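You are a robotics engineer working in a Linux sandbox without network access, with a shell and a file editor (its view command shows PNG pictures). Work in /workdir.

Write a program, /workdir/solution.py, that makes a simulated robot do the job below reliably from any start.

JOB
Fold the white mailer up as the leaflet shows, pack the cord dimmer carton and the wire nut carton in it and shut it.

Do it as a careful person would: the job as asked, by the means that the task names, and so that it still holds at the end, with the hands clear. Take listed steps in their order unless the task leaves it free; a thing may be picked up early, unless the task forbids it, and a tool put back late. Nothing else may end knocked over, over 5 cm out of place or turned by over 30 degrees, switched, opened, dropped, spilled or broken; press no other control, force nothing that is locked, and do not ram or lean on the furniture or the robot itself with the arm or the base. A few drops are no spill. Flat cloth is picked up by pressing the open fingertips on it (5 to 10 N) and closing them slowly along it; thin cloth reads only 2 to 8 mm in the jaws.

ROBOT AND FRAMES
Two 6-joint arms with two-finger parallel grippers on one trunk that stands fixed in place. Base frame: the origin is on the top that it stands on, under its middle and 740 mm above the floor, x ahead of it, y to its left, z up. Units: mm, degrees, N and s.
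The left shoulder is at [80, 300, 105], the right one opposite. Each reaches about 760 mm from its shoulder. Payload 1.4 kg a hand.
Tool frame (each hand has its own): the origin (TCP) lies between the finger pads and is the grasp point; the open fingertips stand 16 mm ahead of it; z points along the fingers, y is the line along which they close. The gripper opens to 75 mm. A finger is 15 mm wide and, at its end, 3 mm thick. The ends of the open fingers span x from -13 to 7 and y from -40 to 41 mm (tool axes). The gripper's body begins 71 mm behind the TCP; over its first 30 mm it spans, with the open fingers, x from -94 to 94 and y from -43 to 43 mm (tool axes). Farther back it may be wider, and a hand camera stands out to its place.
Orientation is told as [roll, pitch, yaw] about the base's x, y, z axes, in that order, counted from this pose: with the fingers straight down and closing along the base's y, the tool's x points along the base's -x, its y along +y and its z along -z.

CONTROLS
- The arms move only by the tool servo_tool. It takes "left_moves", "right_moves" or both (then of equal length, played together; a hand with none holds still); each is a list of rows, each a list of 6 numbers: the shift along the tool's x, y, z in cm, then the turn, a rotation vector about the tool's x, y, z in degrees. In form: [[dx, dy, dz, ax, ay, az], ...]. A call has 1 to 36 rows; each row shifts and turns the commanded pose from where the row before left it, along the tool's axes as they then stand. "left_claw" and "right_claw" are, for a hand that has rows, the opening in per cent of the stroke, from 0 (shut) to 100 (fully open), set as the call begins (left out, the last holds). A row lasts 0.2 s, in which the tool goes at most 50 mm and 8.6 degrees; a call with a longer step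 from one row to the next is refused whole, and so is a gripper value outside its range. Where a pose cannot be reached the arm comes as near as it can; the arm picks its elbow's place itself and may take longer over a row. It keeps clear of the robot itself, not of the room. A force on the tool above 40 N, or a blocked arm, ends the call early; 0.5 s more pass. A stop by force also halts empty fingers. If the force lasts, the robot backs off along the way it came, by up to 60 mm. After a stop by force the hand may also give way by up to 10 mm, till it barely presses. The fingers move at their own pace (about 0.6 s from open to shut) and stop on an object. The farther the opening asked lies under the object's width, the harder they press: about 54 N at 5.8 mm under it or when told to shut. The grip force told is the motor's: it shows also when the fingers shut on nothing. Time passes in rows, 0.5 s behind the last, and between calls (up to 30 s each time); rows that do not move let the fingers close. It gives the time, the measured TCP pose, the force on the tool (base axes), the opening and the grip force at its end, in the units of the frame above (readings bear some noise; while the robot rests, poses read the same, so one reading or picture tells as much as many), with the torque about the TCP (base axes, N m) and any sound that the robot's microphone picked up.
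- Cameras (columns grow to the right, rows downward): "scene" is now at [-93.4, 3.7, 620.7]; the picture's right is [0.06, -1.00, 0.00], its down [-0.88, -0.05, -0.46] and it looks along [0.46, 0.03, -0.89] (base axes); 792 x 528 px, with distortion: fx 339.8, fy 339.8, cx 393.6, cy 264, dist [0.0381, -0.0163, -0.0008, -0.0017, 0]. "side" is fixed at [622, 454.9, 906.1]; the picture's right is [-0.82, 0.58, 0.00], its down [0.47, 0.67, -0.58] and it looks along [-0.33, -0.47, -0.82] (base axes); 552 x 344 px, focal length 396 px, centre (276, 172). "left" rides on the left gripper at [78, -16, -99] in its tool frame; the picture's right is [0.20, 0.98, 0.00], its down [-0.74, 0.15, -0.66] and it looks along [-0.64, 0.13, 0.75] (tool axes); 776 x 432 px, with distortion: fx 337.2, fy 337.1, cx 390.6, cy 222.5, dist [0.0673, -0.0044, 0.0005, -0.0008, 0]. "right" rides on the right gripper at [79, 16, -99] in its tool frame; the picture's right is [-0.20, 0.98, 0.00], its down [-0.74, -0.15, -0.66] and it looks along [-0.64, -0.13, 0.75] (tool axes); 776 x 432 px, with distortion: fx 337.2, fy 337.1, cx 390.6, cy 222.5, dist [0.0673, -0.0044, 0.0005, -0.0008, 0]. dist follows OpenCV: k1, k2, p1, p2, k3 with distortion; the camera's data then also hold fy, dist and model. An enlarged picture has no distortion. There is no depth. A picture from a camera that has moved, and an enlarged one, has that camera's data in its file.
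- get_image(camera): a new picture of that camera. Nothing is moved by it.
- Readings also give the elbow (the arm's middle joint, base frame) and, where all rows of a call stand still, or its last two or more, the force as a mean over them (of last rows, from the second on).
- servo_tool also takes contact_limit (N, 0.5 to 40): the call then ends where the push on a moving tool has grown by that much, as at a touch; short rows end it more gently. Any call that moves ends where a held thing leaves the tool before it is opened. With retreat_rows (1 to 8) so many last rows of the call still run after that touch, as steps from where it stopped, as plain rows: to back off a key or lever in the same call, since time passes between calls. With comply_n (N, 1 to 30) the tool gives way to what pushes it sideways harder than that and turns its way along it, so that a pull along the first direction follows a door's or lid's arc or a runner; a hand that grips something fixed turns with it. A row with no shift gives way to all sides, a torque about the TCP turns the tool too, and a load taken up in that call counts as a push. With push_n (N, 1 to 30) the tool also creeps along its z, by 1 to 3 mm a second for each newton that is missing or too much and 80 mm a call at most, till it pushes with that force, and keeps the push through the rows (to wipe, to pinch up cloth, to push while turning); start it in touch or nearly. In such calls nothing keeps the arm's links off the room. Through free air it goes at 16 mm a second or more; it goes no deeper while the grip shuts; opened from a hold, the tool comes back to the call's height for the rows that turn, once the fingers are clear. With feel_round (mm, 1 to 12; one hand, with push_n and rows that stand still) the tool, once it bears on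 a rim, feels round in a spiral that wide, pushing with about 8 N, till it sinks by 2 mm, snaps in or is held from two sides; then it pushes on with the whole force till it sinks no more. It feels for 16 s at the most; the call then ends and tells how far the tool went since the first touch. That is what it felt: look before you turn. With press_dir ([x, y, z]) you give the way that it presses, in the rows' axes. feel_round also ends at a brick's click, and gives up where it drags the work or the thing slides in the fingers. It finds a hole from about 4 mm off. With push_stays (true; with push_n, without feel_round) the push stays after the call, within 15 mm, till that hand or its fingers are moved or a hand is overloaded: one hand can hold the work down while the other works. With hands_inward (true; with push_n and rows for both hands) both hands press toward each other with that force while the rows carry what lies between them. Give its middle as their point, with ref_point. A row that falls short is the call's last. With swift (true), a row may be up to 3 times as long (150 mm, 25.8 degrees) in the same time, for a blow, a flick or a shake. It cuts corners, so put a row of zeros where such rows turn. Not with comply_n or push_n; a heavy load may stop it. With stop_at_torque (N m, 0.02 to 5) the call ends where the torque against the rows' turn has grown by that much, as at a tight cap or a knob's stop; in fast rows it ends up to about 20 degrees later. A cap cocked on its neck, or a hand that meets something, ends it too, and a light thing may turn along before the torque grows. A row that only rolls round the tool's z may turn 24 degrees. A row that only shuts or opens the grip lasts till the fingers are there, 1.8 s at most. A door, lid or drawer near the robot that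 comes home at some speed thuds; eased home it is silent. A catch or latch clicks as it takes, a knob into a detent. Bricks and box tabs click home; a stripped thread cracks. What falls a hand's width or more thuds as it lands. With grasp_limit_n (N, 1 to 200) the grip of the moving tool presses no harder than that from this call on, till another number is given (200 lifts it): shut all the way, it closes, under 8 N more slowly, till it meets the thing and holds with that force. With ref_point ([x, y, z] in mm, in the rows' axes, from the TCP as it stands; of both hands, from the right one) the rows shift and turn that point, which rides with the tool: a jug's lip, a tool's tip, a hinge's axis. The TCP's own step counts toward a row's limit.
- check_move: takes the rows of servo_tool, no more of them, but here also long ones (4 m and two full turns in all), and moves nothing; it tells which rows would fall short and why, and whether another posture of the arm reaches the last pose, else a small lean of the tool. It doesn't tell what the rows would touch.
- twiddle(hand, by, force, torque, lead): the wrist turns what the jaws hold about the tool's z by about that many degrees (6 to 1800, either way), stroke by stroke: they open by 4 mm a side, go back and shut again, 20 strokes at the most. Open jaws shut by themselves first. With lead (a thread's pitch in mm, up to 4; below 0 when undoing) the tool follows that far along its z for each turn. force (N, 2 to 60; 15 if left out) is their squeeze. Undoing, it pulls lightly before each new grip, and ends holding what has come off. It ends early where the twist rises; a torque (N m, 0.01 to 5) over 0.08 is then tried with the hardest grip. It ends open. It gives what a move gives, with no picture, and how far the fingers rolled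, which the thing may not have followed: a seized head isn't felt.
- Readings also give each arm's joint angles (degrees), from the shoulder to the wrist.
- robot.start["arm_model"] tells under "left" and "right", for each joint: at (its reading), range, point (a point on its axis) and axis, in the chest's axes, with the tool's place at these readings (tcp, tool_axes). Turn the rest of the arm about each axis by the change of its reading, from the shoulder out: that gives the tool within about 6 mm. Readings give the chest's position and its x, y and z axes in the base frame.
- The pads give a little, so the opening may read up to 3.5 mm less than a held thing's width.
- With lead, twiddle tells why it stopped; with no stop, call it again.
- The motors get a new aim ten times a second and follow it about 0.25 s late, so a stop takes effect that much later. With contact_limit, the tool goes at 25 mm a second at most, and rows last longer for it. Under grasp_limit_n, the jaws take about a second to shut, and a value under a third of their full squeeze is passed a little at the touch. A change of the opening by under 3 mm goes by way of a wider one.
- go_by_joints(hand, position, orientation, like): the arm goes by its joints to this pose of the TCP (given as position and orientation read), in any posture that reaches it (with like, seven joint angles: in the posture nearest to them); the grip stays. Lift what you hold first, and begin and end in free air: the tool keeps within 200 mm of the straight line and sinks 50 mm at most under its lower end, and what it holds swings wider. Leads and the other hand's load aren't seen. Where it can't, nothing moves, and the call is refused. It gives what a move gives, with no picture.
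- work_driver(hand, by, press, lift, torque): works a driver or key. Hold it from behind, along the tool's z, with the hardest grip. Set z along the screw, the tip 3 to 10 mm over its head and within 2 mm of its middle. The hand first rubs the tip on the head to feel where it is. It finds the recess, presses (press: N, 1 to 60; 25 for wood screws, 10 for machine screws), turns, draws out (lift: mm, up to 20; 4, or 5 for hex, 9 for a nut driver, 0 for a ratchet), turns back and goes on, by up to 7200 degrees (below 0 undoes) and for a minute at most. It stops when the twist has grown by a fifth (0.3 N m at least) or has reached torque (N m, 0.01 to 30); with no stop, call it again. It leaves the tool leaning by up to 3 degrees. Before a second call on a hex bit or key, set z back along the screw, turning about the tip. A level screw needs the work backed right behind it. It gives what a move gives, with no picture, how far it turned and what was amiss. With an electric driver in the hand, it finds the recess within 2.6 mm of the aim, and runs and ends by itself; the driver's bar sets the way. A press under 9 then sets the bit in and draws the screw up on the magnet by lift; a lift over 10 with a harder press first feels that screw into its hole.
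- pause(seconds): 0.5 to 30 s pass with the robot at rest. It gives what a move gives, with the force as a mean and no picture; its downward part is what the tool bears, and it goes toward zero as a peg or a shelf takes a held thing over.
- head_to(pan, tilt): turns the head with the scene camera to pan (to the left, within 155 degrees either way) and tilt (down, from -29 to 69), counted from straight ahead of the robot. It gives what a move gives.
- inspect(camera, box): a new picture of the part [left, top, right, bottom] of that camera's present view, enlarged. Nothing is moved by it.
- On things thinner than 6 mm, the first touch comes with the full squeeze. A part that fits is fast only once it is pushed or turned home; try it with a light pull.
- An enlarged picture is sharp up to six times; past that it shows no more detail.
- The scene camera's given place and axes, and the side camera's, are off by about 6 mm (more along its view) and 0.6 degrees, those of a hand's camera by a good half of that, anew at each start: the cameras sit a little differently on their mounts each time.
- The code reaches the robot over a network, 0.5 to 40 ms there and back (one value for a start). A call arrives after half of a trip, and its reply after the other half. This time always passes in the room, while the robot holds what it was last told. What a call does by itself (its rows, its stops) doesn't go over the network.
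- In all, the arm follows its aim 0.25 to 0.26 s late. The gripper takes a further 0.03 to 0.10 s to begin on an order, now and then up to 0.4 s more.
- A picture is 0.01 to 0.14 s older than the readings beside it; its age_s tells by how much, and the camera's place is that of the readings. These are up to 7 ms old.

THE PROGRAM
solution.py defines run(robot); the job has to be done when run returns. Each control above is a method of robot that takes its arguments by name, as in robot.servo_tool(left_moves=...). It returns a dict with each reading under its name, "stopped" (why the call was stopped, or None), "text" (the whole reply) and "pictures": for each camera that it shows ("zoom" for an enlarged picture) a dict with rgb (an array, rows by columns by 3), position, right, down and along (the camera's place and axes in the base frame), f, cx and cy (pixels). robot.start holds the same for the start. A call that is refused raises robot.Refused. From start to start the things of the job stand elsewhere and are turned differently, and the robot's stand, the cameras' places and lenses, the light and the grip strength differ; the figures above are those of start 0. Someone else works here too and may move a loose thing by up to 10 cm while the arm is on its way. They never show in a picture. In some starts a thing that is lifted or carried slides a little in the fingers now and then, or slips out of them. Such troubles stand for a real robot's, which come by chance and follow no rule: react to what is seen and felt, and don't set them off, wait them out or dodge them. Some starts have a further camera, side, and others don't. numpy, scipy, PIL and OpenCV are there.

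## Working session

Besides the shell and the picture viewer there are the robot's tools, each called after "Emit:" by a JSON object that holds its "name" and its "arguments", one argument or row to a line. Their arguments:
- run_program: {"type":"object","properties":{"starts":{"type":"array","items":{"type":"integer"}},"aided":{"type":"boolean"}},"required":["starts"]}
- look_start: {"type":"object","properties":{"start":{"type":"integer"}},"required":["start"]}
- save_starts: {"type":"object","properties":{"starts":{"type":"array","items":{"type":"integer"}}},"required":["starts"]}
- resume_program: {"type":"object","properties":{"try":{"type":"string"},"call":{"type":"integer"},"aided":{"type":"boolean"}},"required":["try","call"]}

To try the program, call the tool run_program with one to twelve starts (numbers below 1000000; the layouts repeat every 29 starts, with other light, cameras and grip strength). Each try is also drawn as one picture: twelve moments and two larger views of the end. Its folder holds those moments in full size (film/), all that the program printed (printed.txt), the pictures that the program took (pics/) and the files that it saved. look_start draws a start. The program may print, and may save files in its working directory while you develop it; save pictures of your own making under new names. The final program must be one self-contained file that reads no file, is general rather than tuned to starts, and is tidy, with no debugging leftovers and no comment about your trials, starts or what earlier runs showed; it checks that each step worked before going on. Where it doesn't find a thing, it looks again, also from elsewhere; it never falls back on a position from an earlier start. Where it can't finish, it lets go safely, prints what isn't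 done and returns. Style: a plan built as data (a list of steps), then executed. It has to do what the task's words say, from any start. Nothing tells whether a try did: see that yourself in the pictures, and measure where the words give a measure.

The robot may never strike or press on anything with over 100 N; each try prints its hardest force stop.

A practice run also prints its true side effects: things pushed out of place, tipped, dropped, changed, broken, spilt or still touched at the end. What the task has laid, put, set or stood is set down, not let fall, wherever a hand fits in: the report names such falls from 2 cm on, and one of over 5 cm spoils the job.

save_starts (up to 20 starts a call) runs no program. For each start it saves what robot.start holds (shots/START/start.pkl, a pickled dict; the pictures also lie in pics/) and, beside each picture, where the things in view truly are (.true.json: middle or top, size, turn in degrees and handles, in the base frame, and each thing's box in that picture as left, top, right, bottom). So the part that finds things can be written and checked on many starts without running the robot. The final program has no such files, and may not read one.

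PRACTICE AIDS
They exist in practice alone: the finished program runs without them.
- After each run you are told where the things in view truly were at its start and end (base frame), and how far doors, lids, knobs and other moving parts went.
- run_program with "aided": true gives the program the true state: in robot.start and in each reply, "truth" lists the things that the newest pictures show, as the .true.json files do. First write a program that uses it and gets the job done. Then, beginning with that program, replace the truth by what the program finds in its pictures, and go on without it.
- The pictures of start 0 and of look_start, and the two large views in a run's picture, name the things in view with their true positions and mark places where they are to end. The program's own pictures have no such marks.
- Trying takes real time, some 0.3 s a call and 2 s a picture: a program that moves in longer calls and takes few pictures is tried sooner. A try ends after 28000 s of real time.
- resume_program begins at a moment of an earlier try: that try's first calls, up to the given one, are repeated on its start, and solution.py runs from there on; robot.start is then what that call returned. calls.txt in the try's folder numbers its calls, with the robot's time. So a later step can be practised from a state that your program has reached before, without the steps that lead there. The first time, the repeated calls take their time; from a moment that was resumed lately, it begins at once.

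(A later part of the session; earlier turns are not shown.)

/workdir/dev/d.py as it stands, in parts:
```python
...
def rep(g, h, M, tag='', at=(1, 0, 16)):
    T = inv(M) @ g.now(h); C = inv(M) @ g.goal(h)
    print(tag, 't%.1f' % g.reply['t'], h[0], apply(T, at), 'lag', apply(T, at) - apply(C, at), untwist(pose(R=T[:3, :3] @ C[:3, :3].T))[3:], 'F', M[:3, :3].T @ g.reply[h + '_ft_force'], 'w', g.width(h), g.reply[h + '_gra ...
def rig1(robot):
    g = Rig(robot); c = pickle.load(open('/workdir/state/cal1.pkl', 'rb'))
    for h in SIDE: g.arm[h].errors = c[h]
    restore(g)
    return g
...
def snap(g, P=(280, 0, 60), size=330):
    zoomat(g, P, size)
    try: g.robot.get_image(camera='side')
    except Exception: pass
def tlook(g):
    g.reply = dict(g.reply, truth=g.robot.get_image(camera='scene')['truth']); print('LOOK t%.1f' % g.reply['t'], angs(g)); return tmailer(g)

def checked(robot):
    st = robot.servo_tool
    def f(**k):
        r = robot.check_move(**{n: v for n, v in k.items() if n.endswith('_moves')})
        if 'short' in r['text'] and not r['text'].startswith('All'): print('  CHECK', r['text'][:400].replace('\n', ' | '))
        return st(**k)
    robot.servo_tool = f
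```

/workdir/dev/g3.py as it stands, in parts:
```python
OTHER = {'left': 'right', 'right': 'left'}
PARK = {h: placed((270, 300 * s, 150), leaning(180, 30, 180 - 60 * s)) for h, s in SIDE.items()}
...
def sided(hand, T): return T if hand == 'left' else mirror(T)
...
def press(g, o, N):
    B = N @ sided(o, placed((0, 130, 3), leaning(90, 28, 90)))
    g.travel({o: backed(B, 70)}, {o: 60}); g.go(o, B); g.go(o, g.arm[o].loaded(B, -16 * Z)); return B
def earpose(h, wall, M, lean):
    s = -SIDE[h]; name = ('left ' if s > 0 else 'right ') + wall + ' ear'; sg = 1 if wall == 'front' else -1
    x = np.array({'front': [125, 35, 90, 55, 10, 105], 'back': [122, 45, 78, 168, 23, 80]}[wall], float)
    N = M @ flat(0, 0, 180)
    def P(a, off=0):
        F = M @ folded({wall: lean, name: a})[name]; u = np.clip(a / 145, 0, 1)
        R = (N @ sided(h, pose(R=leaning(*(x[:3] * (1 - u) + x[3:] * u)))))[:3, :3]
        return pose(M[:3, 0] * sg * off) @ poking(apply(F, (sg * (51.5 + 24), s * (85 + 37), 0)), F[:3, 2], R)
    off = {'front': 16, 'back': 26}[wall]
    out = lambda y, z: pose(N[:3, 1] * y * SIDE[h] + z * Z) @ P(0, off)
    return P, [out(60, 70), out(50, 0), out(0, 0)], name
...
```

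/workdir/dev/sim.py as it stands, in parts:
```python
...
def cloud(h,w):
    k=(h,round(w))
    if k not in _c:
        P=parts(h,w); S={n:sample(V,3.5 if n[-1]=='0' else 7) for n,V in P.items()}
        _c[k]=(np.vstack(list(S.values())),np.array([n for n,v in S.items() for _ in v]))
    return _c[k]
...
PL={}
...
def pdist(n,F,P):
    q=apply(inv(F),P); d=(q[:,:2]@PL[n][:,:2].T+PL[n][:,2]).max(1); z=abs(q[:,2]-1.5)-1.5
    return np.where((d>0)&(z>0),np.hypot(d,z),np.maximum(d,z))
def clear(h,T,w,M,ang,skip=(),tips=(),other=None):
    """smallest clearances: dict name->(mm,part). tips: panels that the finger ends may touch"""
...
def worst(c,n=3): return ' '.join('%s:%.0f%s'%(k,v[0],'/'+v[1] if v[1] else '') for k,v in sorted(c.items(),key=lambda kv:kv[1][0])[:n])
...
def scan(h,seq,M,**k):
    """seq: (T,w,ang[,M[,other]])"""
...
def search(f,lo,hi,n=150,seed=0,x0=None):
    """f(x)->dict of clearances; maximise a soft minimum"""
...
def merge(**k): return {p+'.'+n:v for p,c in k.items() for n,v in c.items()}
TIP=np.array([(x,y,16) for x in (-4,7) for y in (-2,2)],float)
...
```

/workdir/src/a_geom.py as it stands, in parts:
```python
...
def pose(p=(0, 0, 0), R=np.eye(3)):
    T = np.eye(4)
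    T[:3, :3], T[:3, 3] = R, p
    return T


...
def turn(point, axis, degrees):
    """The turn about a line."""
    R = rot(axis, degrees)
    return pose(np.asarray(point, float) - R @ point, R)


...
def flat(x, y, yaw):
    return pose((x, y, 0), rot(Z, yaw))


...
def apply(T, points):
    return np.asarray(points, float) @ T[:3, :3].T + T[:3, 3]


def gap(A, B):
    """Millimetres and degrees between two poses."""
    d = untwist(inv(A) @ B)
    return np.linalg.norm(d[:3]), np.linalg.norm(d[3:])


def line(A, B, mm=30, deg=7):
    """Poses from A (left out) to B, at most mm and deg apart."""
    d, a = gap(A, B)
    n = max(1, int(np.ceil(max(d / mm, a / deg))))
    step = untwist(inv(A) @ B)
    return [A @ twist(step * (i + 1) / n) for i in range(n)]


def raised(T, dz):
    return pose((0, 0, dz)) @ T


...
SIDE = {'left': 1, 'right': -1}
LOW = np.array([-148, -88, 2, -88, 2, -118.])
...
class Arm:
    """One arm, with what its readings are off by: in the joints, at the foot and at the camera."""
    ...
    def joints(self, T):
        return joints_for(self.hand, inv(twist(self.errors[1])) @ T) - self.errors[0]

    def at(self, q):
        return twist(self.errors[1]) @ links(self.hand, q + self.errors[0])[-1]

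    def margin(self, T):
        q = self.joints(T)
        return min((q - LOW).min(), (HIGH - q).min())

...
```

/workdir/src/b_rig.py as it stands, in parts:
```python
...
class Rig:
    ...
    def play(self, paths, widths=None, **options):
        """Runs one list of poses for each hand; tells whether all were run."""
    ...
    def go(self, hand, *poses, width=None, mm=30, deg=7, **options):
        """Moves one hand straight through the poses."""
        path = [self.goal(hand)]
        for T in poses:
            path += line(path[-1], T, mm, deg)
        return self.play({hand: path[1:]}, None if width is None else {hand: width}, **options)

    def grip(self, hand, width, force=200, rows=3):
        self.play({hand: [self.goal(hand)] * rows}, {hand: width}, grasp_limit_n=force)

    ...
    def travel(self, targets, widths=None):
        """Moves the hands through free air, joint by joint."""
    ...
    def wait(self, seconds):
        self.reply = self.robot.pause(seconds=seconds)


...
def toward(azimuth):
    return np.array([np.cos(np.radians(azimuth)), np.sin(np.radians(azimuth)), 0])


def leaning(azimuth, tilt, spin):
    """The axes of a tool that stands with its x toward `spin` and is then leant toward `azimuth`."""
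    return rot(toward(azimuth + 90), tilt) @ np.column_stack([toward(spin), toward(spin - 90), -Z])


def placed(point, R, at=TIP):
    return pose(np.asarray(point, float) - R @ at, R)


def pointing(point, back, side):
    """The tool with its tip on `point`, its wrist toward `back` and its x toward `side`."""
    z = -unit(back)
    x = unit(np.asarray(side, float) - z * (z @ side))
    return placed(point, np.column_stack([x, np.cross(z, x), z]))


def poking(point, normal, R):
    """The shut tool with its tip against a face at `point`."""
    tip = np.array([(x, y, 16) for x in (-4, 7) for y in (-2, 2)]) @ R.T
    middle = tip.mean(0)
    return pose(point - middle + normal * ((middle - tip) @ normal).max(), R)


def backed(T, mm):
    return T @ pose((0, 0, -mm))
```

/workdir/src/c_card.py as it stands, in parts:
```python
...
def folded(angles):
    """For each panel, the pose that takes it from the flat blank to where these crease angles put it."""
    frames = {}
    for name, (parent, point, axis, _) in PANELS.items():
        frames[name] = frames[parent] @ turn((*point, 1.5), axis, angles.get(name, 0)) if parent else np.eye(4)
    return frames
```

Emit:
{"name": "resume_program", "arguments": {
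  "try": "042_start1",
  "call": 97,
  "aided": true
}}

```text
start 1: the program ran to its end; ended at 180 s after 71 calls; force stops 0; side effects: none; picture: runs/044_start1/film.png
truly, at the start (base frame, mm): white mailer middle [296.0, 7.0, 2.0], turned 95.0 degrees; cord dimmer carton middle [250.0, 429.0, 9.0], turned 46.0 degrees; white mailer inside top [292.0, 7.0, 3.0], turned 95.0 degrees; wire nut carton middle [250.0, -322.0, 9.0], turned -56.0 degrees; white mailer left inner wall middle [314.0, -181.0, 2.0], turned to -0.0 degrees (shut 90.0, open 0.0); white mailer left wall top middle [311.0, -147.0, 2.0], turned to -0.0 degrees (shut 90.0, open 0.0); yellow t-shirt middle [50.0, 578.0, 35.0], its own corners (two of the hem, then the upper outer ends) [[77.0, 536.0, 1.0], [40.0, 576.0, 1.0], [77.0, 691.0, 1.0], [86.0, 608.0, 1.0]], the middle of its top edge [71.0, 610.0, 58.0], 16% lying open; white mailer left front ear middle [388.0, -92.0, 2.0], turned to -0.0 degrees (shut 90.0, open 0.0); white mailer left outer wall middle [308.0, -112.0, 2.0], turned to -0.0 degrees (shut 90.0, open 0.0); white mailer left back ear middle [225.0, -108.0, 2.0], turned to 0.0 degrees (shut 90.0, open 0.0); white mailer right inner wall middle [278.0, 195.0, 2.0], turned to -0.0 degrees (shut 90.0, open 0.0); white mailer front wall middle [378.0, 15.0, 2.0], turned to 0.0 degrees (shut 90.0, open 0.0); white mailer left lid wing middle [142.0, -108.0, 2.0], turned to 0.0 degrees (shut 90.0, open 0.0); white mailer right wall top middle [281.0, 161.0, 2.0], turned to -0.0 degrees (shut 90.0, open 0.0); white mailer back wall middle [213.0, -1.0, 2.0], turned to -0.0 degrees (shut 90.0, open 0.0); white mailer right outer wall middle [285.0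, 127.0, 2.0], turned to -0.0 degrees (shut 90.0, open 0.0)
truly, at the end (base frame, mm): white mailer middle [301.0, -1.0, 2.0], turned -92.0 degrees; cord dimmer carton middle [250.0, 429.0, 9.0], turned 46.0 degrees; white mailer inside top [305.0, -1.0, 3.0], turned -92.0 degrees; wire nut carton middle [250.0, -322.0, 9.0], turned -56.0 degrees; white mailer right inner wall middle [295.0, -190.0, 2.0], turned to -0.0 degrees (shut 90.0, open 0.0); white mailer left inner wall middle [308.0, 187.0, 2.0], turned to 0.5 degrees (shut 90.0, open 0.0); white mailer right wall top middle [296.0, -156.0, 2.0], turned to 0.7 degrees (shut 90.0, open 0.0); white mailer left wall top middle [306.0, 153.0, 2.0], turned to 0.7 degrees (shut 90.0, open 0.0); white mailer left front ear middle [238.0, 108.0, 27.0], turned to -1.0 degrees (shut 90.0, open 0.0); white mailer right lid wing middle [390.0, -105.0, 107.0], turned to 0.2 degrees (shut 90.0, open 0.0); white mailer right outer wall middle [297.0, -121.0, 2.0], turned to 0.0 degrees (shut 90.0, open 0.0); white mailer right front ear middle [251.0, -86.0, 39.0], turned to 85.7 degrees (shut 90.0, open 0.0); white mailer left outer wall middle [305.0, 119.0, 2.0], turned to -0.0 degrees (shut 90.0, open 0.0); white mailer left lid wing middle [397.0, 96.0, 107.0], turned to 1.3 degrees (shut 90.0, open 0.0); white mailer right back ear middle [340.0, -93.0, 38.0], turned to 75.8 degrees (shut 90.0, open 0.0); white mailer left back ear middle [346.0, 86.0, 38.0], turned to 80.1 degrees (shut 90.0, open 0.0)
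truly, parts that move: white mailer left inner wall turns from 90 (shut) to 0 (open) degrees: -0 at the start, -0 to 0.5 on the way, 0.5 at the end; white mailer left wall top turns from 90 (shut) to 0 (open) degrees: -0 at the start, -0 to 0.8 on the way, 0.7 at the end; white mailer left front ear turns from 90 (shut) to 0 (open) degrees: -0 at the start, -1 to 2.4 on the way, -1 at the end; white mailer left outer wall turns from 90 (shut) to 0 (open) degrees: -0 at the start, -0.1 to 0.2 on the way, -0 at the end; white mailer left back ear turns from 90 (shut) to 0 (open) degrees: 0 at the start, -9 to 144.3 on the way, 80.1 at the end; white mailer right inner wall turns from 90 (shut) to 0 (open) degrees: -0 at the start, -0 to -0 on the way, -0 at the end; white mailer front wall turns from 90 (shut) to 0 (open) degrees: 0 at the start, 0 to 103.8 on the way, 59.7 at the end; white mailer left lid wing turns from 90 (shut) to 0 (open) degrees: 0 at the start, 0 to 1.3 on the way, 1.3 at the end
restored /workdir/runs/042_start1/aims.pkl 119.4
LOOK t119.4 M ([287.0, -3.0, 2.0], -90.0, 0) frwa=69.9 bawa=69.2
behind t129.0 l [ -89.5 -136.6   22. ] lag [ -6.3 -15.   -3.1] [-3.2  1.2  2.8] F [ 0.9 -7.5  2.3] w 0.0 40.6  M ([287.0, -3.0, 2.0], -90.0, 0) lebaea=-9.0 bawa=68.0
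back t132.3 l [-38.8 -56.   30.7] lag [ 1.2 -2.1 -0.6] [-0.8 -0.3 -0. ] F [ 1.5 -2.5  1.7] w 0.0 41.2  M ([290.0, -4.0, 2.0], -91.0, 0) lebaea=143.7 bawa=69.2 frwa=69.9
behind t140.1 l [  75.6 -121.6   25.6] lag [ 0.7 -0.1  1. ] [-0.  -0.2 -0.1] F [-0.4 -1.2 -0.7] w 0.0 40.4  M ([290.0, -4.0, 2.0], -91.0, 0) frwa=69.8 lebaea=80.2
front t143.2 l [ 50.8 -63.6  33.8] lag [11.1 -9.6  2.5] [-1.9 -2.1  0.3] F [ 2.2 -2.1  1.9] w 0.0 41.2  M ([292.0, -5.0, 2.0], -92.0, 0) rifrea=-6.2 frwa=102.5 lebaea=80.1 bawa=67.2
behind t157.7 r [-93.9 140.5  23.5] lag [-10.6  18.9  -1.6] [ 4.1  1.7 -3.6] F [-1.5  8.7  2.9] w 0.0 38.3  M ([299.0, -2.0, 2.0], -93.0, 0) ribaea=-3.9 lebaea=80.1 frwa=69.8 bawa=62.5
back t160.8 r [-39.5  56.3  29.9] lag [ 0.5  2.4 -1.3] [ 0.4 -0.2  0.1] F [ 1.7  1.4 -0.3] w 0.0 38.8  M ([301.0, -1.0, 2.0], -92.0, 0) ribaea=138.2 bawa=72.8 lebaea=80.1 frwa=69.8
behind t168.8 r [ 75.7 121.6  24.1] lag [ 0.8  0.  -0.5] [ 0.  -0.1  0.1] F [-0.6  1.5 -0.6] w 0.0 38.3  M ([301.0, -1.0, 2.0], -92.0, 0) lebaea=80.1 frwa=69.8 ribaea=75.8
front t171.9 r [37.9 54.5 31.5] lag [-1.9  0.5  0.2] [0.2 0.7 0.1] F [-0.8  0.9  0.2] w 0.0 38.5  M ([301.0, -1.0, 2.0], -92.0, 0) rifrea=153.6 frwa=59.9 lebaea=80.1 ribaea=75.8 bawa=68.6
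LOOK t179.9 M ([301.0, -1.0, 2.0], -92.0, 0) rifrea=85.7 ribaea=75.8 lebaea=80.1
```

```bash
cd /workdir; grep -E " 1(39|40|41|42|43)\.[0-9] s" runs/044_start1/calls.txt; python -c "import mujoco" ; cat > dev/x.py <<'E'
def run(robot):
    g = rig1(robot); M = flat(287,-3,180); h='left'
    P, way, name = earpose(h, 'front', M, 70)
    for a in (0,12,24,36,50,65):
        g.go(h, P(a)); rep(g,h,M,'a%d'%a)
        if a in (24,50): snap(g,(230,90,40),170)
E
./mk.sh src/a_geom.py src/b_rig.py src/c_card.py dev/d.py dev/g1.py dev/g3.py dev/x.py
```

```text
121 140.1 s servo_tool
122 140.1 s check_move
123 143.2 s servo_tool
```

```bash
cd /workdir; python -c "import mujoco; print(mujoco.__version__)"; echo rc $?; python -m pip list 2>/dev/null | head -50; which gcc cc g++ clang
```

```text
3.10.0
rc 0which: no gcc in (/usr/local/sbin:/usr/local/bin:/usr/sbin:/usr/bin:/sbin:/bin)
which: no cc in (/usr/local/sbin:/usr/local/bin:/usr/sbin:/usr/bin:/sbin:/bin)
which: no g++ in (/usr/local/sbin:/usr/local/bin:/usr/sbin:/usr/bin:/sbin:/bin)
which: no clang in (/usr/local/sbin:/usr/local/bin:/usr/sbin:/usr/bin:/sbin:/bin)
```

Emit:
{"name": "resume_program", "arguments": {
  "try": "044_start1",
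  "call": 121,
  "aided": true
}}

```text
start 1: the program ran to its end; ended at 145 s after 11 calls; force stops 0; side effects: pm box right side is still touched; pm box right front ear is still touched; pm box left front ear is still touched; picture: runs/045_start1/film.png
truly, at the start (base frame, mm): white mailer middle [296.0, 7.0, 2.0], turned 95.0 degrees; cord dimmer carton middle [250.0, 429.0, 9.0], turned 46.0 degrees; white mailer inside top [292.0, 7.0, 3.0], turned 95.0 degrees; wire nut carton middle [250.0, -322.0, 9.0], turned -56.0 degrees; white mailer left inner wall middle [314.0, -181.0, 2.0], turned to -0.0 degrees (shut 90.0, open 0.0); white mailer left wall top middle [311.0, -147.0, 2.0], turned to -0.0 degrees (shut 90.0, open 0.0); yellow t-shirt middle [50.0, 578.0, 35.0], its own corners (two of the hem, then the upper outer ends) [[77.0, 536.0, 1.0], [40.0, 576.0, 1.0], [77.0, 691.0, 1.0], [86.0, 608.0, 1.0]], the middle of its top edge [71.0, 610.0, 58.0], 16% lying open; white mailer left front ear middle [388.0, -92.0, 2.0], turned to -0.0 degrees (shut 90.0, open 0.0); white mailer left outer wall middle [308.0, -112.0, 2.0], turned to -0.0 degrees (shut 90.0, open 0.0); white mailer left back ear middle [225.0, -108.0, 2.0], turned to 0.0 degrees (shut 90.0, open 0.0); white mailer right inner wall middle [278.0, 195.0, 2.0], turned to -0.0 degrees (shut 90.0, open 0.0); white mailer front wall middle [378.0, 15.0, 2.0], turned to 0.0 degrees (shut 90.0, open 0.0); white mailer left lid wing middle [142.0, -108.0, 2.0], turned to 0.0 degrees (shut 90.0, open 0.0); white mailer right wall top middle [281.0, 161.0, 2.0], turned to -0.0 degrees (shut 90.0, open 0.0); white mailer back wall middle [213.0, -1.0, 2.0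], turned to -0.0 degrees (shut 90.0, open 0.0); white mailer right outer wall middle [285.0, 127.0, 2.0], turned to -0.0 degrees (shut 90.0, open 0.0)
truly, at the end (base frame, mm): white mailer middle [290.0, -4.0, 3.0], turned -91.0 degrees; cord dimmer carton middle [250.0, 429.0, 9.0], turned 46.0 degrees; white mailer inside top [294.0, -5.0, 4.0], turned -91.0 degrees; wire nut carton middle [250.0, -322.0, 9.0], turned -56.0 degrees; white mailer left front ear middle [253.0, 103.0, 32.0], turned to 15.0 degrees (shut 90.0, open 0.0); white mailer right outer wall middle [287.0, -124.0, 1.0], turned to 0.8 degrees (shut 90.0, open 0.0); white mailer right wall top middle [287.0, -159.0, 1.0], turned to 0.7 degrees (shut 90.0, open 0.0); white mailer right inner wall middle [286.0, -193.0, 2.0], turned to -0.0 degrees (shut 90.0, open 0.0); white mailer right front ear middle [240.0, -111.0, 31.0], turned to -7.0 degrees (shut 90.0, open 0.0); white mailer left outer wall middle [293.0, 116.0, 4.0], turned to -1.1 degrees (shut 90.0, open 0.0); white mailer right back ear middle [351.0, -114.0, 29.0], turned to 0.2 degrees (shut 90.0, open 0.0); white mailer left wall top middle [294.0, 150.0, 4.0], turned to 0.2 degrees (shut 90.0, open 0.0); white mailer left inner wall middle [295.0, 184.0, 4.0], turned to -0.0 degrees (shut 90.0, open 0.0); white mailer left back ear middle [335.0, 83.0, 40.0], turned to 80.2 degrees (shut 90.0, open 0.0); white mailer front wall middle [245.0, -4.0, 33.0], turned to 102.3 degrees (shut 90.0, open 0.0); white mailer right lid wing middle [383.0, -108.0, 105.0], turned to 0.2 degrees (shut 90.0, open 0.0)
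truly, parts that move: white mailer left inner wall turns from 90 (shut) to 0 (open) degrees: -0 at the start, -0 to -0 on the way, -0 at the end; white mailer left wall top turns from 90 (shut) to 0 (open) degrees: -0 at the start, -0 to 0.3 on the way, 0.2 at the end; white mailer left front ear turns from 90 (shut) to 0 (open) degrees: -0 at the start, -0 to 15 on the way, 15 at the end; white mailer left outer wall turns from 90 (shut) to 0 (open) degrees: -0 at the start, -1.1 to 0.2 on the way, -1.1 at the end; white mailer left back ear turns from 90 (shut) to 0 (open) degrees: 0 at the start, -9 to 144.3 on the way, 80.2 at the end; white mailer right inner wall turns from 90 (shut) to 0 (open) degrees: -0 at the start, -0 to -0 on the way, -0 at the end; white mailer front wall turns from 90 (shut) to 0 (open) degrees: 0 at the start, 0 to 102.3 on the way, 102.3 at the end; white mailer left lid wing turns from 90 (shut) to 0 (open) degrees: 0 at the start, 0 to 1.3 on the way, 1.3 at the end
restored /workdir/runs/044_start1/aims.pkl 140.1
a0 t140.8 l [  59.8 -121.6   24.6] lag [ 0.9 -0.   0. ] [-0.  -0.5 -0.1] F [-0.1  0.7  0.9] w 0.0 40.5  M ([290.0, -4.0, 2.0], -91.0, 0) lefrea=3.5 lebaea=80.2 frwa=71.5
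a12 t141.5 l [  53.5 -121.2   26.2] lag [ 2.9 -0.9 -1.5] [-0.2 -0.9 -0. ] F [ 2.2 -0.4 -1.2] w 0.0 40.4  M ([290.0, -4.0, 2.0], -91.0, 0) lefrea=4.9 lebaea=80.2 frwa=79.3
a24 t142.2 l [  47.4 -120.8   28.2] lag [ 4.4 -3.7 -2.2] [-0.7 -1.1  0.2] F [ 2.3 -2.1 -0.5] w 0.0 40.7  M ([290.0, -4.0, 2.0], -91.0, 0) lefrea=7.9 lebaea=80.2 frwa=87.0
a36 t143.0 l [  42.2 -118.7   29.4] lag [ 5.8 -6.4 -3.3] [-1.2 -1.1  0.4] F [ 2.4 -1.2  0.1] w 0.0 40.7  M ([290.0, -4.0, 2.0], -91.0, 1) lefrea=9.5 lebaea=80.2 frwa=94.3
a50 t143.8 l [  38.3 -113.9   30.8] lag [ 7.7 -8.7 -4.1] [-1.7 -1.3  0.4] F [ 2.7 -3.8 -0.1] w 0.0 40.4  M ([290.0, -4.0, 3.0], -91.0, 1) lefrea=12.4 rifrea=-3.0 lebaea=80.2 frwa=100.4
a65 t144.5 l [  39.8 -113.4   32.1] lag [ 13.3 -17.   -4.3] [-3.7 -2.6  0.7] F [ 2.5 -5.7 -0.1] w 0.0 40.2  M ([290.0, -4.0, 3.0], -91.0, 1) lefrea=15.0 rifrea=-7.0 lebaea=80.2 frwa=102.3
```

```bash
cd /workdir
cat > dev/s13.py <<'E'
exec(open('/workdir/dev/sim.py').read())
def mirror(T):
    F=np.diag([1.,-1,1,1]); return F@T@F
M=flat(285,0,180); N=M@flat(0,0,180)
B=N@mirror(placed((0,130,3),leaning(90,28,90)))
import sys
wall=sys.argv[1]; h='left'; s=-1; name='right '+wall+' ear'; sg=1 if wall=='front' else -1
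PL['hi']=ConvexHull([(sg*(51.5+d),-(85+e)) for d,e in ((30,0),(30,47.7),(46,47.7),(60,23),(61,0))]).equations
PL['in']=ConvexHull([(sg*(51.5+d),-(85+e)) for d,e in ((3,0),(3,26),(60,26),(61,0))]).equations
def P(x,a,off=0,lean=70):
    F=M@folded({wall:lean,name:a})[name]; u=np.clip((a-15)/130,0,1)
    R=leaning(*(x[:3]*(1-u)+x[3:6]*u))
    return pose(M[:3,0]*sg*off)@poking(apply(F,(sg*(51.5+13+u*5),s*(85+40-u*3),0)),F[:3,2],R)
def f(x):
    base={'front':70,'back':70,'right back ear':75 if wall=='front' else 0}
    app=[(pose((0,y,z))@P(x,0,18),0,base,None,(B,60)) for y,z in ((50,0),(20,0),(8,0),(0,0))]
    c1=scan(h,app,M); c1.pop('right outer'); c1.pop('right top')
    A=(0,25,60,90,120,148)
    seq=[(P(x,a),0,{**base,name:a},None,(B,60)) for a in A]
    c2=scan(h,seq,M,skip=(name,),tips=('floor','right outer','right top'))
    pts=cloud(h,0)[0]; c3={}
    for a in A:
        F=M@folded({wall:70,name:a})[name]; Q=apply(P(x,a),pts)
        c3['in%d'%a]=(pdist('in',F,Q).min()+2,'')
        c3['hi%d'%a]=(pdist('hi',F,Q).min()+(4 if a<30 else 8),'')
    ret=[(raised(P(x,110),z),0,{**base,name:80},None,(B,60)) for z in (0,40,75)]
    return merge(a=c1,f=c2,e=c3,r=scan(h,ret,M,tips=('floor','right outer')))
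lo=[30,5,20,30,5,20]; hi=[200,55,270,200,55,250]
for seed,x0 in enumerate({'front':[[160,40,120,90,15,105],[125,35,190,90,15,170]],'back':[[90,35,170,150,25,110],[80,35,250,150,25,250]]}[wall]):
    search(f,lo,hi,n=220,seed=seed,x0=x0)
E
python dev/s13.py back | sed 's/^/back /' & python dev/s13.py front; wait
```

```text
[ 93.5  46.   63.5  44.6   5.  100.4] e.hi0:3 e.hi25:3 a.right front ear:5/f+0@3 e.hi90:7 e.hi120:7
[115.2  34.  255.6 198.5   8.7 134.5] e.hi25:3 e.hi0:4 a.right front ear:6/f-0@3 e.hi90:7 e.hi60:7
back [ 83.7  54.3 184.  180.5  33.  102.7] a.right back ear:4/f-0@3 e.hi25:5 e.hi60:7 e.hi0:7 e.hi90:7
back [145.4  47.3  91.9 138.6  32.8  60. ] a.right back ear:-1/f+0@3 e.in148:7 r.right back ear:8/f+1@0 e.in120:8 e.hi120:9
```

```bash
cd /workdir; cat > dev/s14.py <<'E'
exec(open('/workdir/dev/sim.py').read())
def mirror(T):
    F=np.diag([1.,-1,1,1]); return F@T@F
M=flat(285,0,180); N=M@flat(0,0,180)
B=N@mirror(placed((0,130,3),leaning(90,28,90)))
h='left'; name='right front ear'
for sx in (1,-1):
  for t in (-30,-15,0,15,30,45):
    G=pointing([51.5+34,-85-32,1.5],toward(-t),toward(-t+90*sx)); base={'front':72,'back':70,'right back ear':75}
    P=lambda a: M@folded({'front':72,name:a})[name]@G
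    print(sx,t,[round(Arm(h).margin(P(a))) for a in (0,15,30,60,90,120,140)],worst(scan(h,[(P(a),3,{**base,name:a},None,(B,60)) for a in (15,60,100,140)],M,skip=(name,)),4))
E
python dev/s14.py
```

```text
1 -30 [-48, -34, -19, 18, 38, 32, 31] joints:-34/@0 front:-1/f-1@3 right outer:29/f+0@0 floor:32/f-0@3
1 -15 [-36, -19, -2, 32, 47, 47, 47] joints:-19/@0 front:3/f-1@3 right outer:31/f+0@0 floor:34/f-0@3
1 0 [-23, -4, 13, 40, 39, 37, 37] joints:-4/@0 front:9/f-1@3 right outer:32/f+0@0 hand:33/@3
1 15 [-9, 10, 27, 37, 28, 22, 20] hand:1/@3 joints:10/@0 front:13/f-0@3 right wing:28/body@2
1 30 [4, 24, 35, 31, 17, 7, 3] hand:-35/@3 flap:-20/arm@2 lid:0/arm@2 right wing:2/body@2
1 45 [8, 23, 37, 23, 5, -9, -15] hand:-67/@3 flap:-35/arm@2 lid:-22/arm@2 joints:-15/@3
-1 -30 [14, 17, 22, 37, 17, -29, -57] joints:-57/@3 front:-1/f+0@1 hand:7/@0 table:20/f+2@2
-1 -15 [27, 29, 32, 41, 11, -27, -52] joints:-52/@3 front:-1/f+0@3 right outer:31/f-0@0 floor:34/f+0@3
-1 0 [40, 40, 40, 34, 3, -28, -49] joints:-49/@3 front:-1/f+0@3 right outer:32/f-0@0 floor:35/f+0@3
-1 15 [36, 38, 41, 23, -5, -31, -47] joints:-47/@3 front:1/f+0@3 right outer:31/f-0@0 floor:36/f+0@3
-1 30 [25, 31, 37, 11, -14, -34, -46] joints:-46/@3 lid:3/cam@2 right wing:3/cam@2 front:7/f+0@3
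-1 45 [16, 26, 27, -3, -23, -38, -46] joints:-46/@3 hand:-28/@3 right wing:-1/cam@2 lid:-1/cam@2
```

```bash
cd /workdir; python - <<'E'
s=open('dev/g3.py').read()
s=s[:s.index('def earpose')]+'''def ear_name(h, wall): return '%s %s ear' % (OTHER[h], wall)
def backpose(h, M, lean, a, off=0):
    name = ear_name(h, 'back'); F = M @ folded({'back': lean, name: a})[name]; u = np.clip((a - 15) / 130, 0, 1)
    R = (M @ flat(0, 0, 180) @ sided(h, pose(R=leaning(85 + 85 * u, 48 - 16 * u, 180 - 78 * u))))[:3, :3]
    return pose(-M[:3, 0] * off) @ poking(apply(F, (-51.5 - 12 - 8 * u, -SIDE[h] * (123 - u), 0)), F[:3, 2], R)
def frontpose(h, M, lean, a, turned=0):
    name = ear_name(h, 'front'); G = sided(h, pointing([51.5 + 34, -85 - 33, 1.5], toward(-8), toward(82)))
    return M @ folded({'front': lean, name: a})[name] @ turn(apply(G, TIP), -SIDE[h] * X, turned) @ G
def back_ear(g, h, M, lean=69, top=142):
    P = lambda a, off=0: backpose(h, M, lean, a, off)
    g.travel({h: backed(P(0, 18), 60)}, {h: 0}); g.go(h, P(0, 18)); rep(g, h, M, 'behind')
    for a in (10, 25, 40): g.go(h, P(a), mm=8); rep(g, h, M, a)
    g.play({h: [P(a) for a in np.linspace(52, top, 9)]}); rep(g, h, M, 'back')
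    g.wait(2)
    g.play({h: [P(a) for a in np.linspace(top - 15, 110, 3)]}); g.go(h, raised(P(110), 75))
def front_ear(g, h, M, lean=70, top=140):
    P = lambda a, t=0: frontpose(h, M, lean, a, t)
    g.travel({h: backed(P(0, 22), 60)}, {h: 34}); g.go(h, P(0, 22)); rep(g, h, M, 'astride')
    g.play({h: [P(a, 22 - a) for a in np.linspace(0, 22, 5)]}, {h: 0}); rep(g, h, M, 'pinch')
    g.play({h: [P(a) for a in np.linspace(29, top, 17)]}); rep(g, h, M, 'front')
    g.wait(2)
    g.play({h: [P(a) for a in np.linspace(top - 7, 80, 9)]}); g.grip(h, 30, rows=2); g.go(h, backed(P(80), 60))
def run(robot):
    g = rig1(robot); checked(robot); M = tlook(g); N = M @ flat(0, 0, 180)
    for h in SIDE:
        o = OTHER[h]; g.travel({h: PARK[h]}); B = press(g, o, N)
        back_ear(g, h, M); front_ear(g, h, M)
        g.go(o, B, backed(B, 70))
    g.travel(PARK); snap(g); tlook(g)
'''
open('dev/g3.py','w').write(s)
E
cat > dev/s13.py <<'E'
exec(open('/workdir/dev/sim.py').read()); TIP=(1,0,16); exec(open('/workdir/dev/g3.py').read())
M=flat(285,0,180); N=M@flat(0,0,180)
def tr(h,A,Bb):
    a=Arm(h); p,q=a.joints(A),a.joints(Bb); return [a.at(p+(q-p)*u) for u in np.linspace(0,1,8)]
for h in SIDE:
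  B=N@sided(OTHER[h],placed((0,130,3),leaning(90,28,90)))
  base={'front':70,'back':70}; name=ear_name(h,'back'); P=lambda a,o=0: backpose(h,M,70,a,o)
  sc=lambda tag,Ts,w,ang,**k: print(tag,worst(scan(h,[(T,w,a,None,(B,60)) for T,a in zip(Ts,ang if isinstance(ang,list) else [ang]*99)],M,**k),4))
  sc('travel',tr(h,PARK[h],backed(P(0,18),60)),0,base); sc('app',line(backed(P(0,18),60),P(0,18),10),0,base)
  A=(0,30,60,90,120,148); sc('fold',[P(a) for a in A],0,[{**base,name:a} for a in A],tips=(name,))
  print([gap(P(a),P(a+10)) for a in (30,130)])
  last=raised(P(110),75); base[name]=75; name=ear_name(h,'front'); P=lambda a,t=0: frontpose(h,M,70,a,t)
  sc('travel',tr(h,last,backed(P(0,22),60)),34,base); sc('app',line(backed(P(0,22),60),P(0,22),10),34,base)
  A=(22,60,90,120,140); sc('fold',[P(a) for a in A],3,[{**base,name:a} for a in A],skip=(name,)); print(gap(P(0,22),P(22)))
E
python dev/s13.py; ./mk.sh src/a_geom.py src/b_rig.py src/c_card.py dev/d.py dev/g1.py dev/g3.py
```

```text
travel joints:26/@0 right back ear:33/f-0@7 right outer:53/f+0@7 right top:54/f+0@7
app right back ear:2/f-0@6 right outer:15/f+0@6 right wing:22/body@6 right top:23/f+0@6
fold right back ear:5/f-1@1 right wing:5/f+2@2 right outer:10/f+0@0 back:14/f+0@5
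[(np.float64(7.266694220758231), np.float64(9.30251594878992)), (np.float64(7.142522632714163), np.float64(8.016629864064335))]
travel joints:7/@7 right front ear:30/f+0@4 front:31/f+0@5 right back ear:40/f+0@1
app joints:8/@0 right front ear:10/f+0@5 front:23/f-0@5 right outer:34/f+0@5
fold joints:11/@0 front:12/f-0@4 hand:20/@4 right outer:34/f+0@0
(np.float64(12.593393694852008), np.float64(0.0))
travel joints:26/@0 left back ear:33/f+0@7 left outer:53/f-0@7 left top:54/f-0@7
app left back ear:2/f+0@6 left outer:15/f-0@6 left wing:20/body@6 left top:23/f-0@6
fold left back ear:5/f+1@1 left wing:5/f-2@2 left outer:10/f-0@0 back:14/f-0@5
[(np.float64(7.266694220758288), np.float64(9.302515948789923)), (np.float64(7.142522632714174), np.float64(8.016629864064337))]
travel joints:7/@7 left front ear:30/f-0@4 front:31/f-0@5 left back ear:40/f-0@1
app joints:8/@0 left front ear:10/f-0@5 front:23/f+0@5 left outer:34/f-0@5
fold joints:11/@0 front:12/f+0@4 hand:19/@4 left outer:34/f-0@0
(np.float64(12.593393694852008), np.float64(0.0))
```

```bash
cd /workdir; python - <<'E'
s=open('dev/g3.py').read()
s=s.replace("backed(P(0, 18), 60)}, {h: 0}); g.go(h, P(0, 18))","backed(P(0, 26), 60)}, {h: 0}); g.go(h, P(0, 26))").replace("g.play({h: [P(a) for a in np.linspace(52, top, 9)]})","g.go(h, *[P(a) for a in np.linspace(48, top, 12)], deg=8.4)").replace("g.play({h: [P(a) for a in np.linspace(top - 15, 110, 3)]})","g.go(h, *[P(a) for a in np.linspace(top - 8, 110, 4)], deg=8.4)")
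open('dev/g3.py','w').write(s)
E
./mk.sh src/a_geom.py src/b_rig.py src/c_card.py dev/d.py dev/g1.py dev/g3.py
```

```text
(no output)
```

Emit:
{"name": "resume_program", "arguments": {
  "try": "042_start1",
  "call": 97,
  "aided": true
}}

```text
start 1: the program ran to its end; ended at 205 s after 91 calls; force stops 0; side effects: none; picture: runs/046_start1/film.png
truly, at the start (base frame, mm): white mailer middle [296.0, 7.0, 2.0], turned 95.0 degrees; cord dimmer carton middle [250.0, 429.0, 9.0], turned 46.0 degrees; white mailer inside top [292.0, 7.0, 3.0], turned 95.0 degrees; wire nut carton middle [250.0, -322.0, 9.0], turned -56.0 degrees; white mailer left inner wall middle [314.0, -181.0, 2.0], turned to -0.0 degrees (shut 90.0, open 0.0); white mailer left wall top middle [311.0, -147.0, 2.0], turned to -0.0 degrees (shut 90.0, open 0.0); yellow t-shirt middle [50.0, 578.0, 35.0], its own corners (two of the hem, then the upper outer ends) [[77.0, 536.0, 1.0], [40.0, 576.0, 1.0], [77.0, 691.0, 1.0], [86.0, 608.0, 1.0]], the middle of its top edge [71.0, 610.0, 58.0], 16% lying open; white mailer left front ear middle [388.0, -92.0, 2.0], turned to -0.0 degrees (shut 90.0, open 0.0); white mailer left outer wall middle [308.0, -112.0, 2.0], turned to -0.0 degrees (shut 90.0, open 0.0); white mailer left back ear middle [225.0, -108.0, 2.0], turned to 0.0 degrees (shut 90.0, open 0.0); white mailer right inner wall middle [278.0, 195.0, 2.0], turned to -0.0 degrees (shut 90.0, open 0.0); white mailer front wall middle [378.0, 15.0, 2.0], turned to 0.0 degrees (shut 90.0, open 0.0); white mailer left lid wing middle [142.0, -108.0, 2.0], turned to 0.0 degrees (shut 90.0, open 0.0); white mailer right wall top middle [281.0, 161.0,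 2.0], turned to -0.0 degrees (shut 90.0, open 0.0); white mailer back wall middle [213.0, -1.0, 2.0], turned to -0.0 degrees (shut 90.0, open 0.0); white mailer right outer wall middle [285.0, 127.0, 2.0], turned to -0.0 degrees (shut 90.0, open 0.0)
truly, at the end (base frame, mm): white mailer middle [292.0, -7.0, 2.0], turned -93.0 degrees; cord dimmer carton middle [250.0, 429.0, 9.0], turned 46.0 degrees; white mailer inside top [296.0, -8.0, 3.0], turned -93.0 degrees; wire nut carton middle [250.0, -322.0, 9.0], turned -56.0 degrees; white mailer right inner wall middle [282.0, -196.0, 3.0], turned to -0.0 degrees (shut 90.0, open 0.0); white mailer left inner wall middle [302.0, 181.0, 2.0], turned to -0.0 degrees (shut 90.0, open 0.0); white mailer right wall top middle [284.0, -162.0, 2.0], turned to 1.0 degrees (shut 90.0, open 0.0); white mailer left wall top middle [300.0, 147.0, 2.0], turned to 1.2 degrees (shut 90.0, open 0.0); white mailer right lid wing middle [371.0, -101.0, 111.0], turned to 56.6 degrees (shut 90.0, open 0.0); white mailer right outer wall middle [286.0, -127.0, 2.0], turned to 0.4 degrees (shut 90.0, open 0.0); white mailer right front ear middle [246.0, -95.0, 38.0], turned to 78.3 degrees (shut 90.0, open 0.0); white mailer right back ear middle [332.0, -96.0, 38.0], turned to 85.1 degrees (shut 90.0, open 0.0); white mailer left front ear middle [255.0, 85.0, 38.0], turned to 77.1 degrees (shut 90.0, open 0.0); white mailer left outer wall middle [298.0, 112.0, 2.0], turned to -0.0 degrees (shut 90.0, open 0.0); white mailer left lid wing middle [379.0, 76.0, 112.0], turned to 63.5 degrees (shut 90.0, open 0.0); white mailer left back ear middle [342.0, 80.0, 38.0], turned to 78.0 degrees (shut 90.0, open 0.0)
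truly, parts that move: white mailer left inner wall turns from 90 (shut) to 0 (open) degrees: -0 at the start, -0 to -0 on the way, -0 at the end; white mailer left wall top turns from 90 (shut) to 0 (open) degrees: -0 at the start, -0 to 2 on the way, 1.2 at the end; white mailer left front ear turns from 90 (shut) to 0 (open) degrees: -0 at the start, -0 to 139.3 on the way, 77.1 at the end; white mailer left outer wall turns from 90 (shut) to 0 (open) degrees: -0 at the start, -1.8 to 0.7 on the way, -0 at the end; white mailer left back ear turns from 90 (shut) to 0 (open) degrees: 0 at the start, 0 to 140.7 on the way, 78 at the end; white mailer right inner wall turns from 90 (shut) to 0 (open) degrees: -0 at the start, -0 to -0 on the way, -0 at the end; white mailer front wall turns from 90 (shut) to 0 (open) degrees: 0 at the start, 0 to 69.9 on the way, 68.9 at the end; white mailer left lid wing turns from 90 (shut) to 0 (open) degrees: 0 at the start, 0 to 65.3 on the way, 63.5 at the end
.9 -113.3   23.2] lag [-4.9 -1.3 -0.7] [-0.3  1.1  0.3] F [-2.4 -0.8 -1.1] w 0.0 40.5  M ([287.0, -3.0, 3.0], -90.0, 1) lebaea=41.2
back t136.5 l [-38.  -55.6  26.5] lag [ 1.4 -1.9 -1. ] [-0.1 -0.4  0. ] F [ 1.1 -1.3  0. ] w 0.0 40.9  M ([293.0, -7.0, 2.0], -92.0, 0) lebaea=140.6 bawa=70.2 leliwi=65.3 frwa=69.9
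astride t146.1 l [  62.9 -117.8   34.8] lag [-0.2  0.2  1.3] [-0.   0.3 -0.1] F [ 0.1  1.2 -0.9] w 34.1 0.0  M ([293.0, -6.0, 2.0], -92.0, 0) frwa=69.8 lebaea=78.1
pinch t148.0 l [  47.5 -113.3   41.1] lag [-4.   2.2  3.4] [0.6 1.  0.4] F [ 2.2 -5.5  9.5] w 1.9 56.7  M ([292.0, -6.0, 2.0], -92.0, 0) lefrea=18.9 lebaea=78.1 frwa=68.6
front t152.0 l [ 38.7 -59.9  45. ] lag [-4.5 -0.2  4.3] [-0.   1.3 -1.1] F [ 0.9 -1.7  9.8] w 1.9 56.8  M ([292.0, -6.0, 2.0], -92.0, 0) lefrea=139.2 frwa=69.5 lebaea=78.1 bawa=69.1
behind t172.5 r [-80.4 122.5  12.6] lag [-2.1 -0.5 -1.6] [ 0.4  0.4 -0. ] F [-0.1 -0.2  0. ] w 0.0 41.1  M ([293.0, -6.0, 2.0], -93.0, 0) lefrea=77.2 lebaea=78.1 bawa=68.5 leliwi=64.3
10 t174.0 r [-52.  121.5  15.4] lag [-5.9 -0.2 -1.2] [ 0.1  1.3 -0. ] F [-0.6  0.4  0. ] w 0.0 41.7  M ([293.0, -6.0, 2.0], -93.0, 0) ribaea=17.4 lefrea=77.2 lebaea=78.1 bawa=69.2
25 t174.9 r [-46.3 117.8  17.7] lag [-8.2  0.2 -2.7] [ 0.6  1.4 -0.3] F [-2.5  0.9 -0.6] w 0.0 41.2  M ([293.0, -6.0, 2.0], -93.0, 0) ribaea=31.3 lefrea=77.2 lebaea=78.1 bawa=69.3
40 t175.8 r [-41.1 114.2  22.8] lag [-9.1  2.2 -1. ] [ 0.8  1.3 -0.8] F [-3.2  2.9  1.3] w 0.0 41.4  M ([293.0, -6.0, 3.0], -93.0, 1) ribaea=42.3 lefrea=77.2 lebaea=78.1 riliwi=7.6 bawa=69.4
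back t178.8 r [-39.   56.5  25.6] lag [ 0.3  2.8 -1.9] [ 0.5 -0.7 -0.1] F [0.7 1.3 0.2] w 0.0 41.9  M ([292.0, -6.0, 2.0], -93.0, 0) ribaea=153.1 lefrea=77.2 bawa=66.4 lebaea=78.0 riliwi=56.7 frwa=68.9
astride t188.4 r [ 62.3 117.8  33.7] lag [-0.8 -0.2  0.2] [ 0.  -0.1 -0.2] F [ 0.7 -0.3  0.8] w 34.1 0.0  M ([293.0, -6.0, 2.0], -93.0, 0) lefrea=77.2 lebaea=78.0 ribaea=85.1 frwa=68.9 leliwi=63.5
pinch t190.1 r [ 53.3 115.1  36.8] lag [ 1.8 -0.5 -0.9] [ 0.  -0.5  0.7] F [0.8 3.8 3.6] w 2.2 57.0  M ([291.0, -7.0, 2.0], -93.0, 0) rifrea=26.0 lefrea=77.1 lebaea=78.0 ribaea=85.1 frwa=69.2 leliwi=63.5
front t194.1 r [44.  61.1 39.8] lag [ 0.8  1.4 -0.9] [ 0.3  0.1 -2.1] F [-1.1 -0.3 -5.5] w 2.4 57.3  M ([292.0, -7.0, 2.0], -93.0, 0) rifrea=140.9 lefrea=77.1 frwa=67.4 lebaea=78.0 ribaea=85.1 bawa=63.8 leliwi=63.5
LOOK t205.2 M ([292.0, -7.0, 2.0], -93.0, 0) riliwi=56.6 rifrea=78.3 ribaea=85.1 lefrea=77.1 leliwi=63.5 lebaea=78.0
```

```bash
cd /workdir; cat > dev/s13.py <<'E'
exec(open('/workdir/dev/sim.py').read())
def mirror(T):
    F=np.diag([1.,-1,1,1]); return F@T@F
M=flat(285,0,180); N=M@flat(0,0,180)
B=N@mirror(placed((0,130,3),leaning(90,28,90)))
import sys
wall='back'; h='left'; s=-1; name='right '+wall+' ear'; sg=-1
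PL['hi']=ConvexHull([(sg*(51.5+d),-(85+e)) for d,e in ((34,0),(34,47.7),(46,47.7),(60,23),(61,0))]).equations
PL['in']=ConvexHull([(sg*(51.5+d),-(85+e)) for d,e in ((3,0),(3,26),(60,26),(61,0))]).equations
def P(x,a,off=0,lean=70):
    F=M@folded({wall:lean,name:a})[name]; u=np.clip((a-15)/130,0,1)
    R=leaning(*[np.interp(a,[10,65,145],x[i::3]) for i in range(3)])
    return pose(M[:3,0]*sg*off)@poking(apply(F,(sg*(51.5+12+u*8),s*(85+38-u),0)),F[:3,2],R)
def f(x):
    base={'front':70,'back':70}
    app=[(backed(P(x,0,28),y),0,base,None,(B,60)) for y in (40,20,0)]
    c1=scan(h,app,M); c1.pop('right outer'); c1.pop('right top'); c1[name]=(c1[name][0]+3,c1[name][1])
    A=(0,25,45,65,90,115,148)
    seq=[(P(x,a),0,{**base,name:a},None,(B,60)) for a in A]
    c2=scan(h,seq,M,skip=(name,),tips=('floor','right outer','right top'))
    c2['right wing']=(c2['right wing'][0]-10,c2['right wing'][1])
    pts=cloud(h,0)[0]; c3={}
    for a in A:
        F=M@folded({wall:70,name:a})[name]; Q=apply(P(x,a),pts)
        c3['in%d'%a]=(pdist('in',F,Q).min()+3,'')
        c3['hi%d'%a]=(pdist('hi',F,Q).min()+(6 if a<30 else 12),'')
    return merge(a=c1,f=c2,e=c3)
lo=[50,20,60]*2+[100,10,50]; hi=[150,62,220,190,62,220,200,55,220]
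k=int(sys.argv[1]); search(f,lo,hi,n=330,seed=k,x0=[[85,52,180,125,52,180,170,32,110],[100,55,130,140,45,100,168,23,80]][k])
E
python dev/s13.py 0 & python dev/s13.py 1; wait
```

```text
[115.8  49.7  60.  169.8  30.6 102.4 145.4  46.3  94.1] a.right back ear:2/f-0@2 e.in148:8 e.in115:10 e.in0:12 e.in65:13
[ 93.3  56.8 182.1 120.4  53.8 220.  174.9  35.6  85.8] e.in148:9 e.hi0:11 e.in90:11 e.hi25:11 e.hi115:11
```

```bash
cd /workdir; python - <<'E'
s=open('dev/g3.py').read()
s=s.replace("leaning(85 + 85 * u, 48 - 16 * u, 180 - 78 * u)","leaning(*[np.interp(a, [10, 65, 145], v) for v in ((93, 120, 172), (56, 54, 36), (182, 215, 90))])")
s=s.replace("P(0, 26)","P(0, 24)").replace("""    for a in (10, 25, 40): g.go(h, P(a), mm=8); rep(g, h, M, a)
""","").replace("g.go(h, *[P(a) for a in np.linspace(48, top, 12)], deg=8.4)","g.go(h, *[P(a) for a in np.linspace(0, top, 16)], mm=9, deg=8.4)")
open('dev/g3.py','w').write(s)
E
cat > dev/s13.py <<'E'
exec(open('/workdir/dev/sim.py').read()); TIP=(1,0,16); exec(open('/workdir/dev/g3.py').read())
M=flat(285,0,180); N=M@flat(0,0,180); h='left'
B=N@sided(OTHER[h],placed((0,130,3),leaning(90,28,90)))
base={'front':70,'back':70}; name=ear_name(h,'back'); P=lambda a,o=0: backpose(h,M,70,a,o)
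for a in range(0,150,12): print(a,worst(clear(h,P(a),0,M,{**base,name:a},other=(B,60),tips=(name,'floor','right outer')),4))
print(worst(scan(h,[(raised(P(110),z),0,{**base,name:80}) for z in (0,25,50,75)],M)))
E
python dev/s13.py; ./mk.sh src/a_geom.py src/b_rig.py src/c_card.py dev/d.py dev/g1.py dev/g3.py
```

```text
0 right back ear:13/f-1 right inner:19/body right top:20/f+0 table:22/body
12 right back ear:12/f-1 right inner:22/body right top:23/f+0 table:25/body
24 right back ear:13/f-1 right inner:26/body right top:26/f+0 table:28/body
36 right back ear:14/f-1 right inner:28/body right top:29/f+0 table:30/body
48 right back ear:14/f-1 joints:26 right inner:30/body table:31/body
60 right back ear:14/f-1 joints:21 right inner:30/body table:32/body
72 right back ear:14/f-1 joints:20 back:32/f-0 front:33/cam
84 right back ear:12/f-1 joints:22 front:30/cam right front ear:31/cam
96 right back ear:10/f-1 joints:27 right front ear:30/cam front:31/cam
108 right back ear:10/f+1 right front ear:21/cam back:30/f+0 front:32/body
120 right back ear:10/f+1 right front ear:13/cam front:24/body back:27/f+0
132 right back ear:10/f+1 right front ear:19/cam front:22/body back:23/f+0
144 right back ear:14/f+1 back:17/f+0 front:27/body right front ear:30/body
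right back ear:8/f+0@0 right front ear:20/cam@0 floor:23/f-0@0
```

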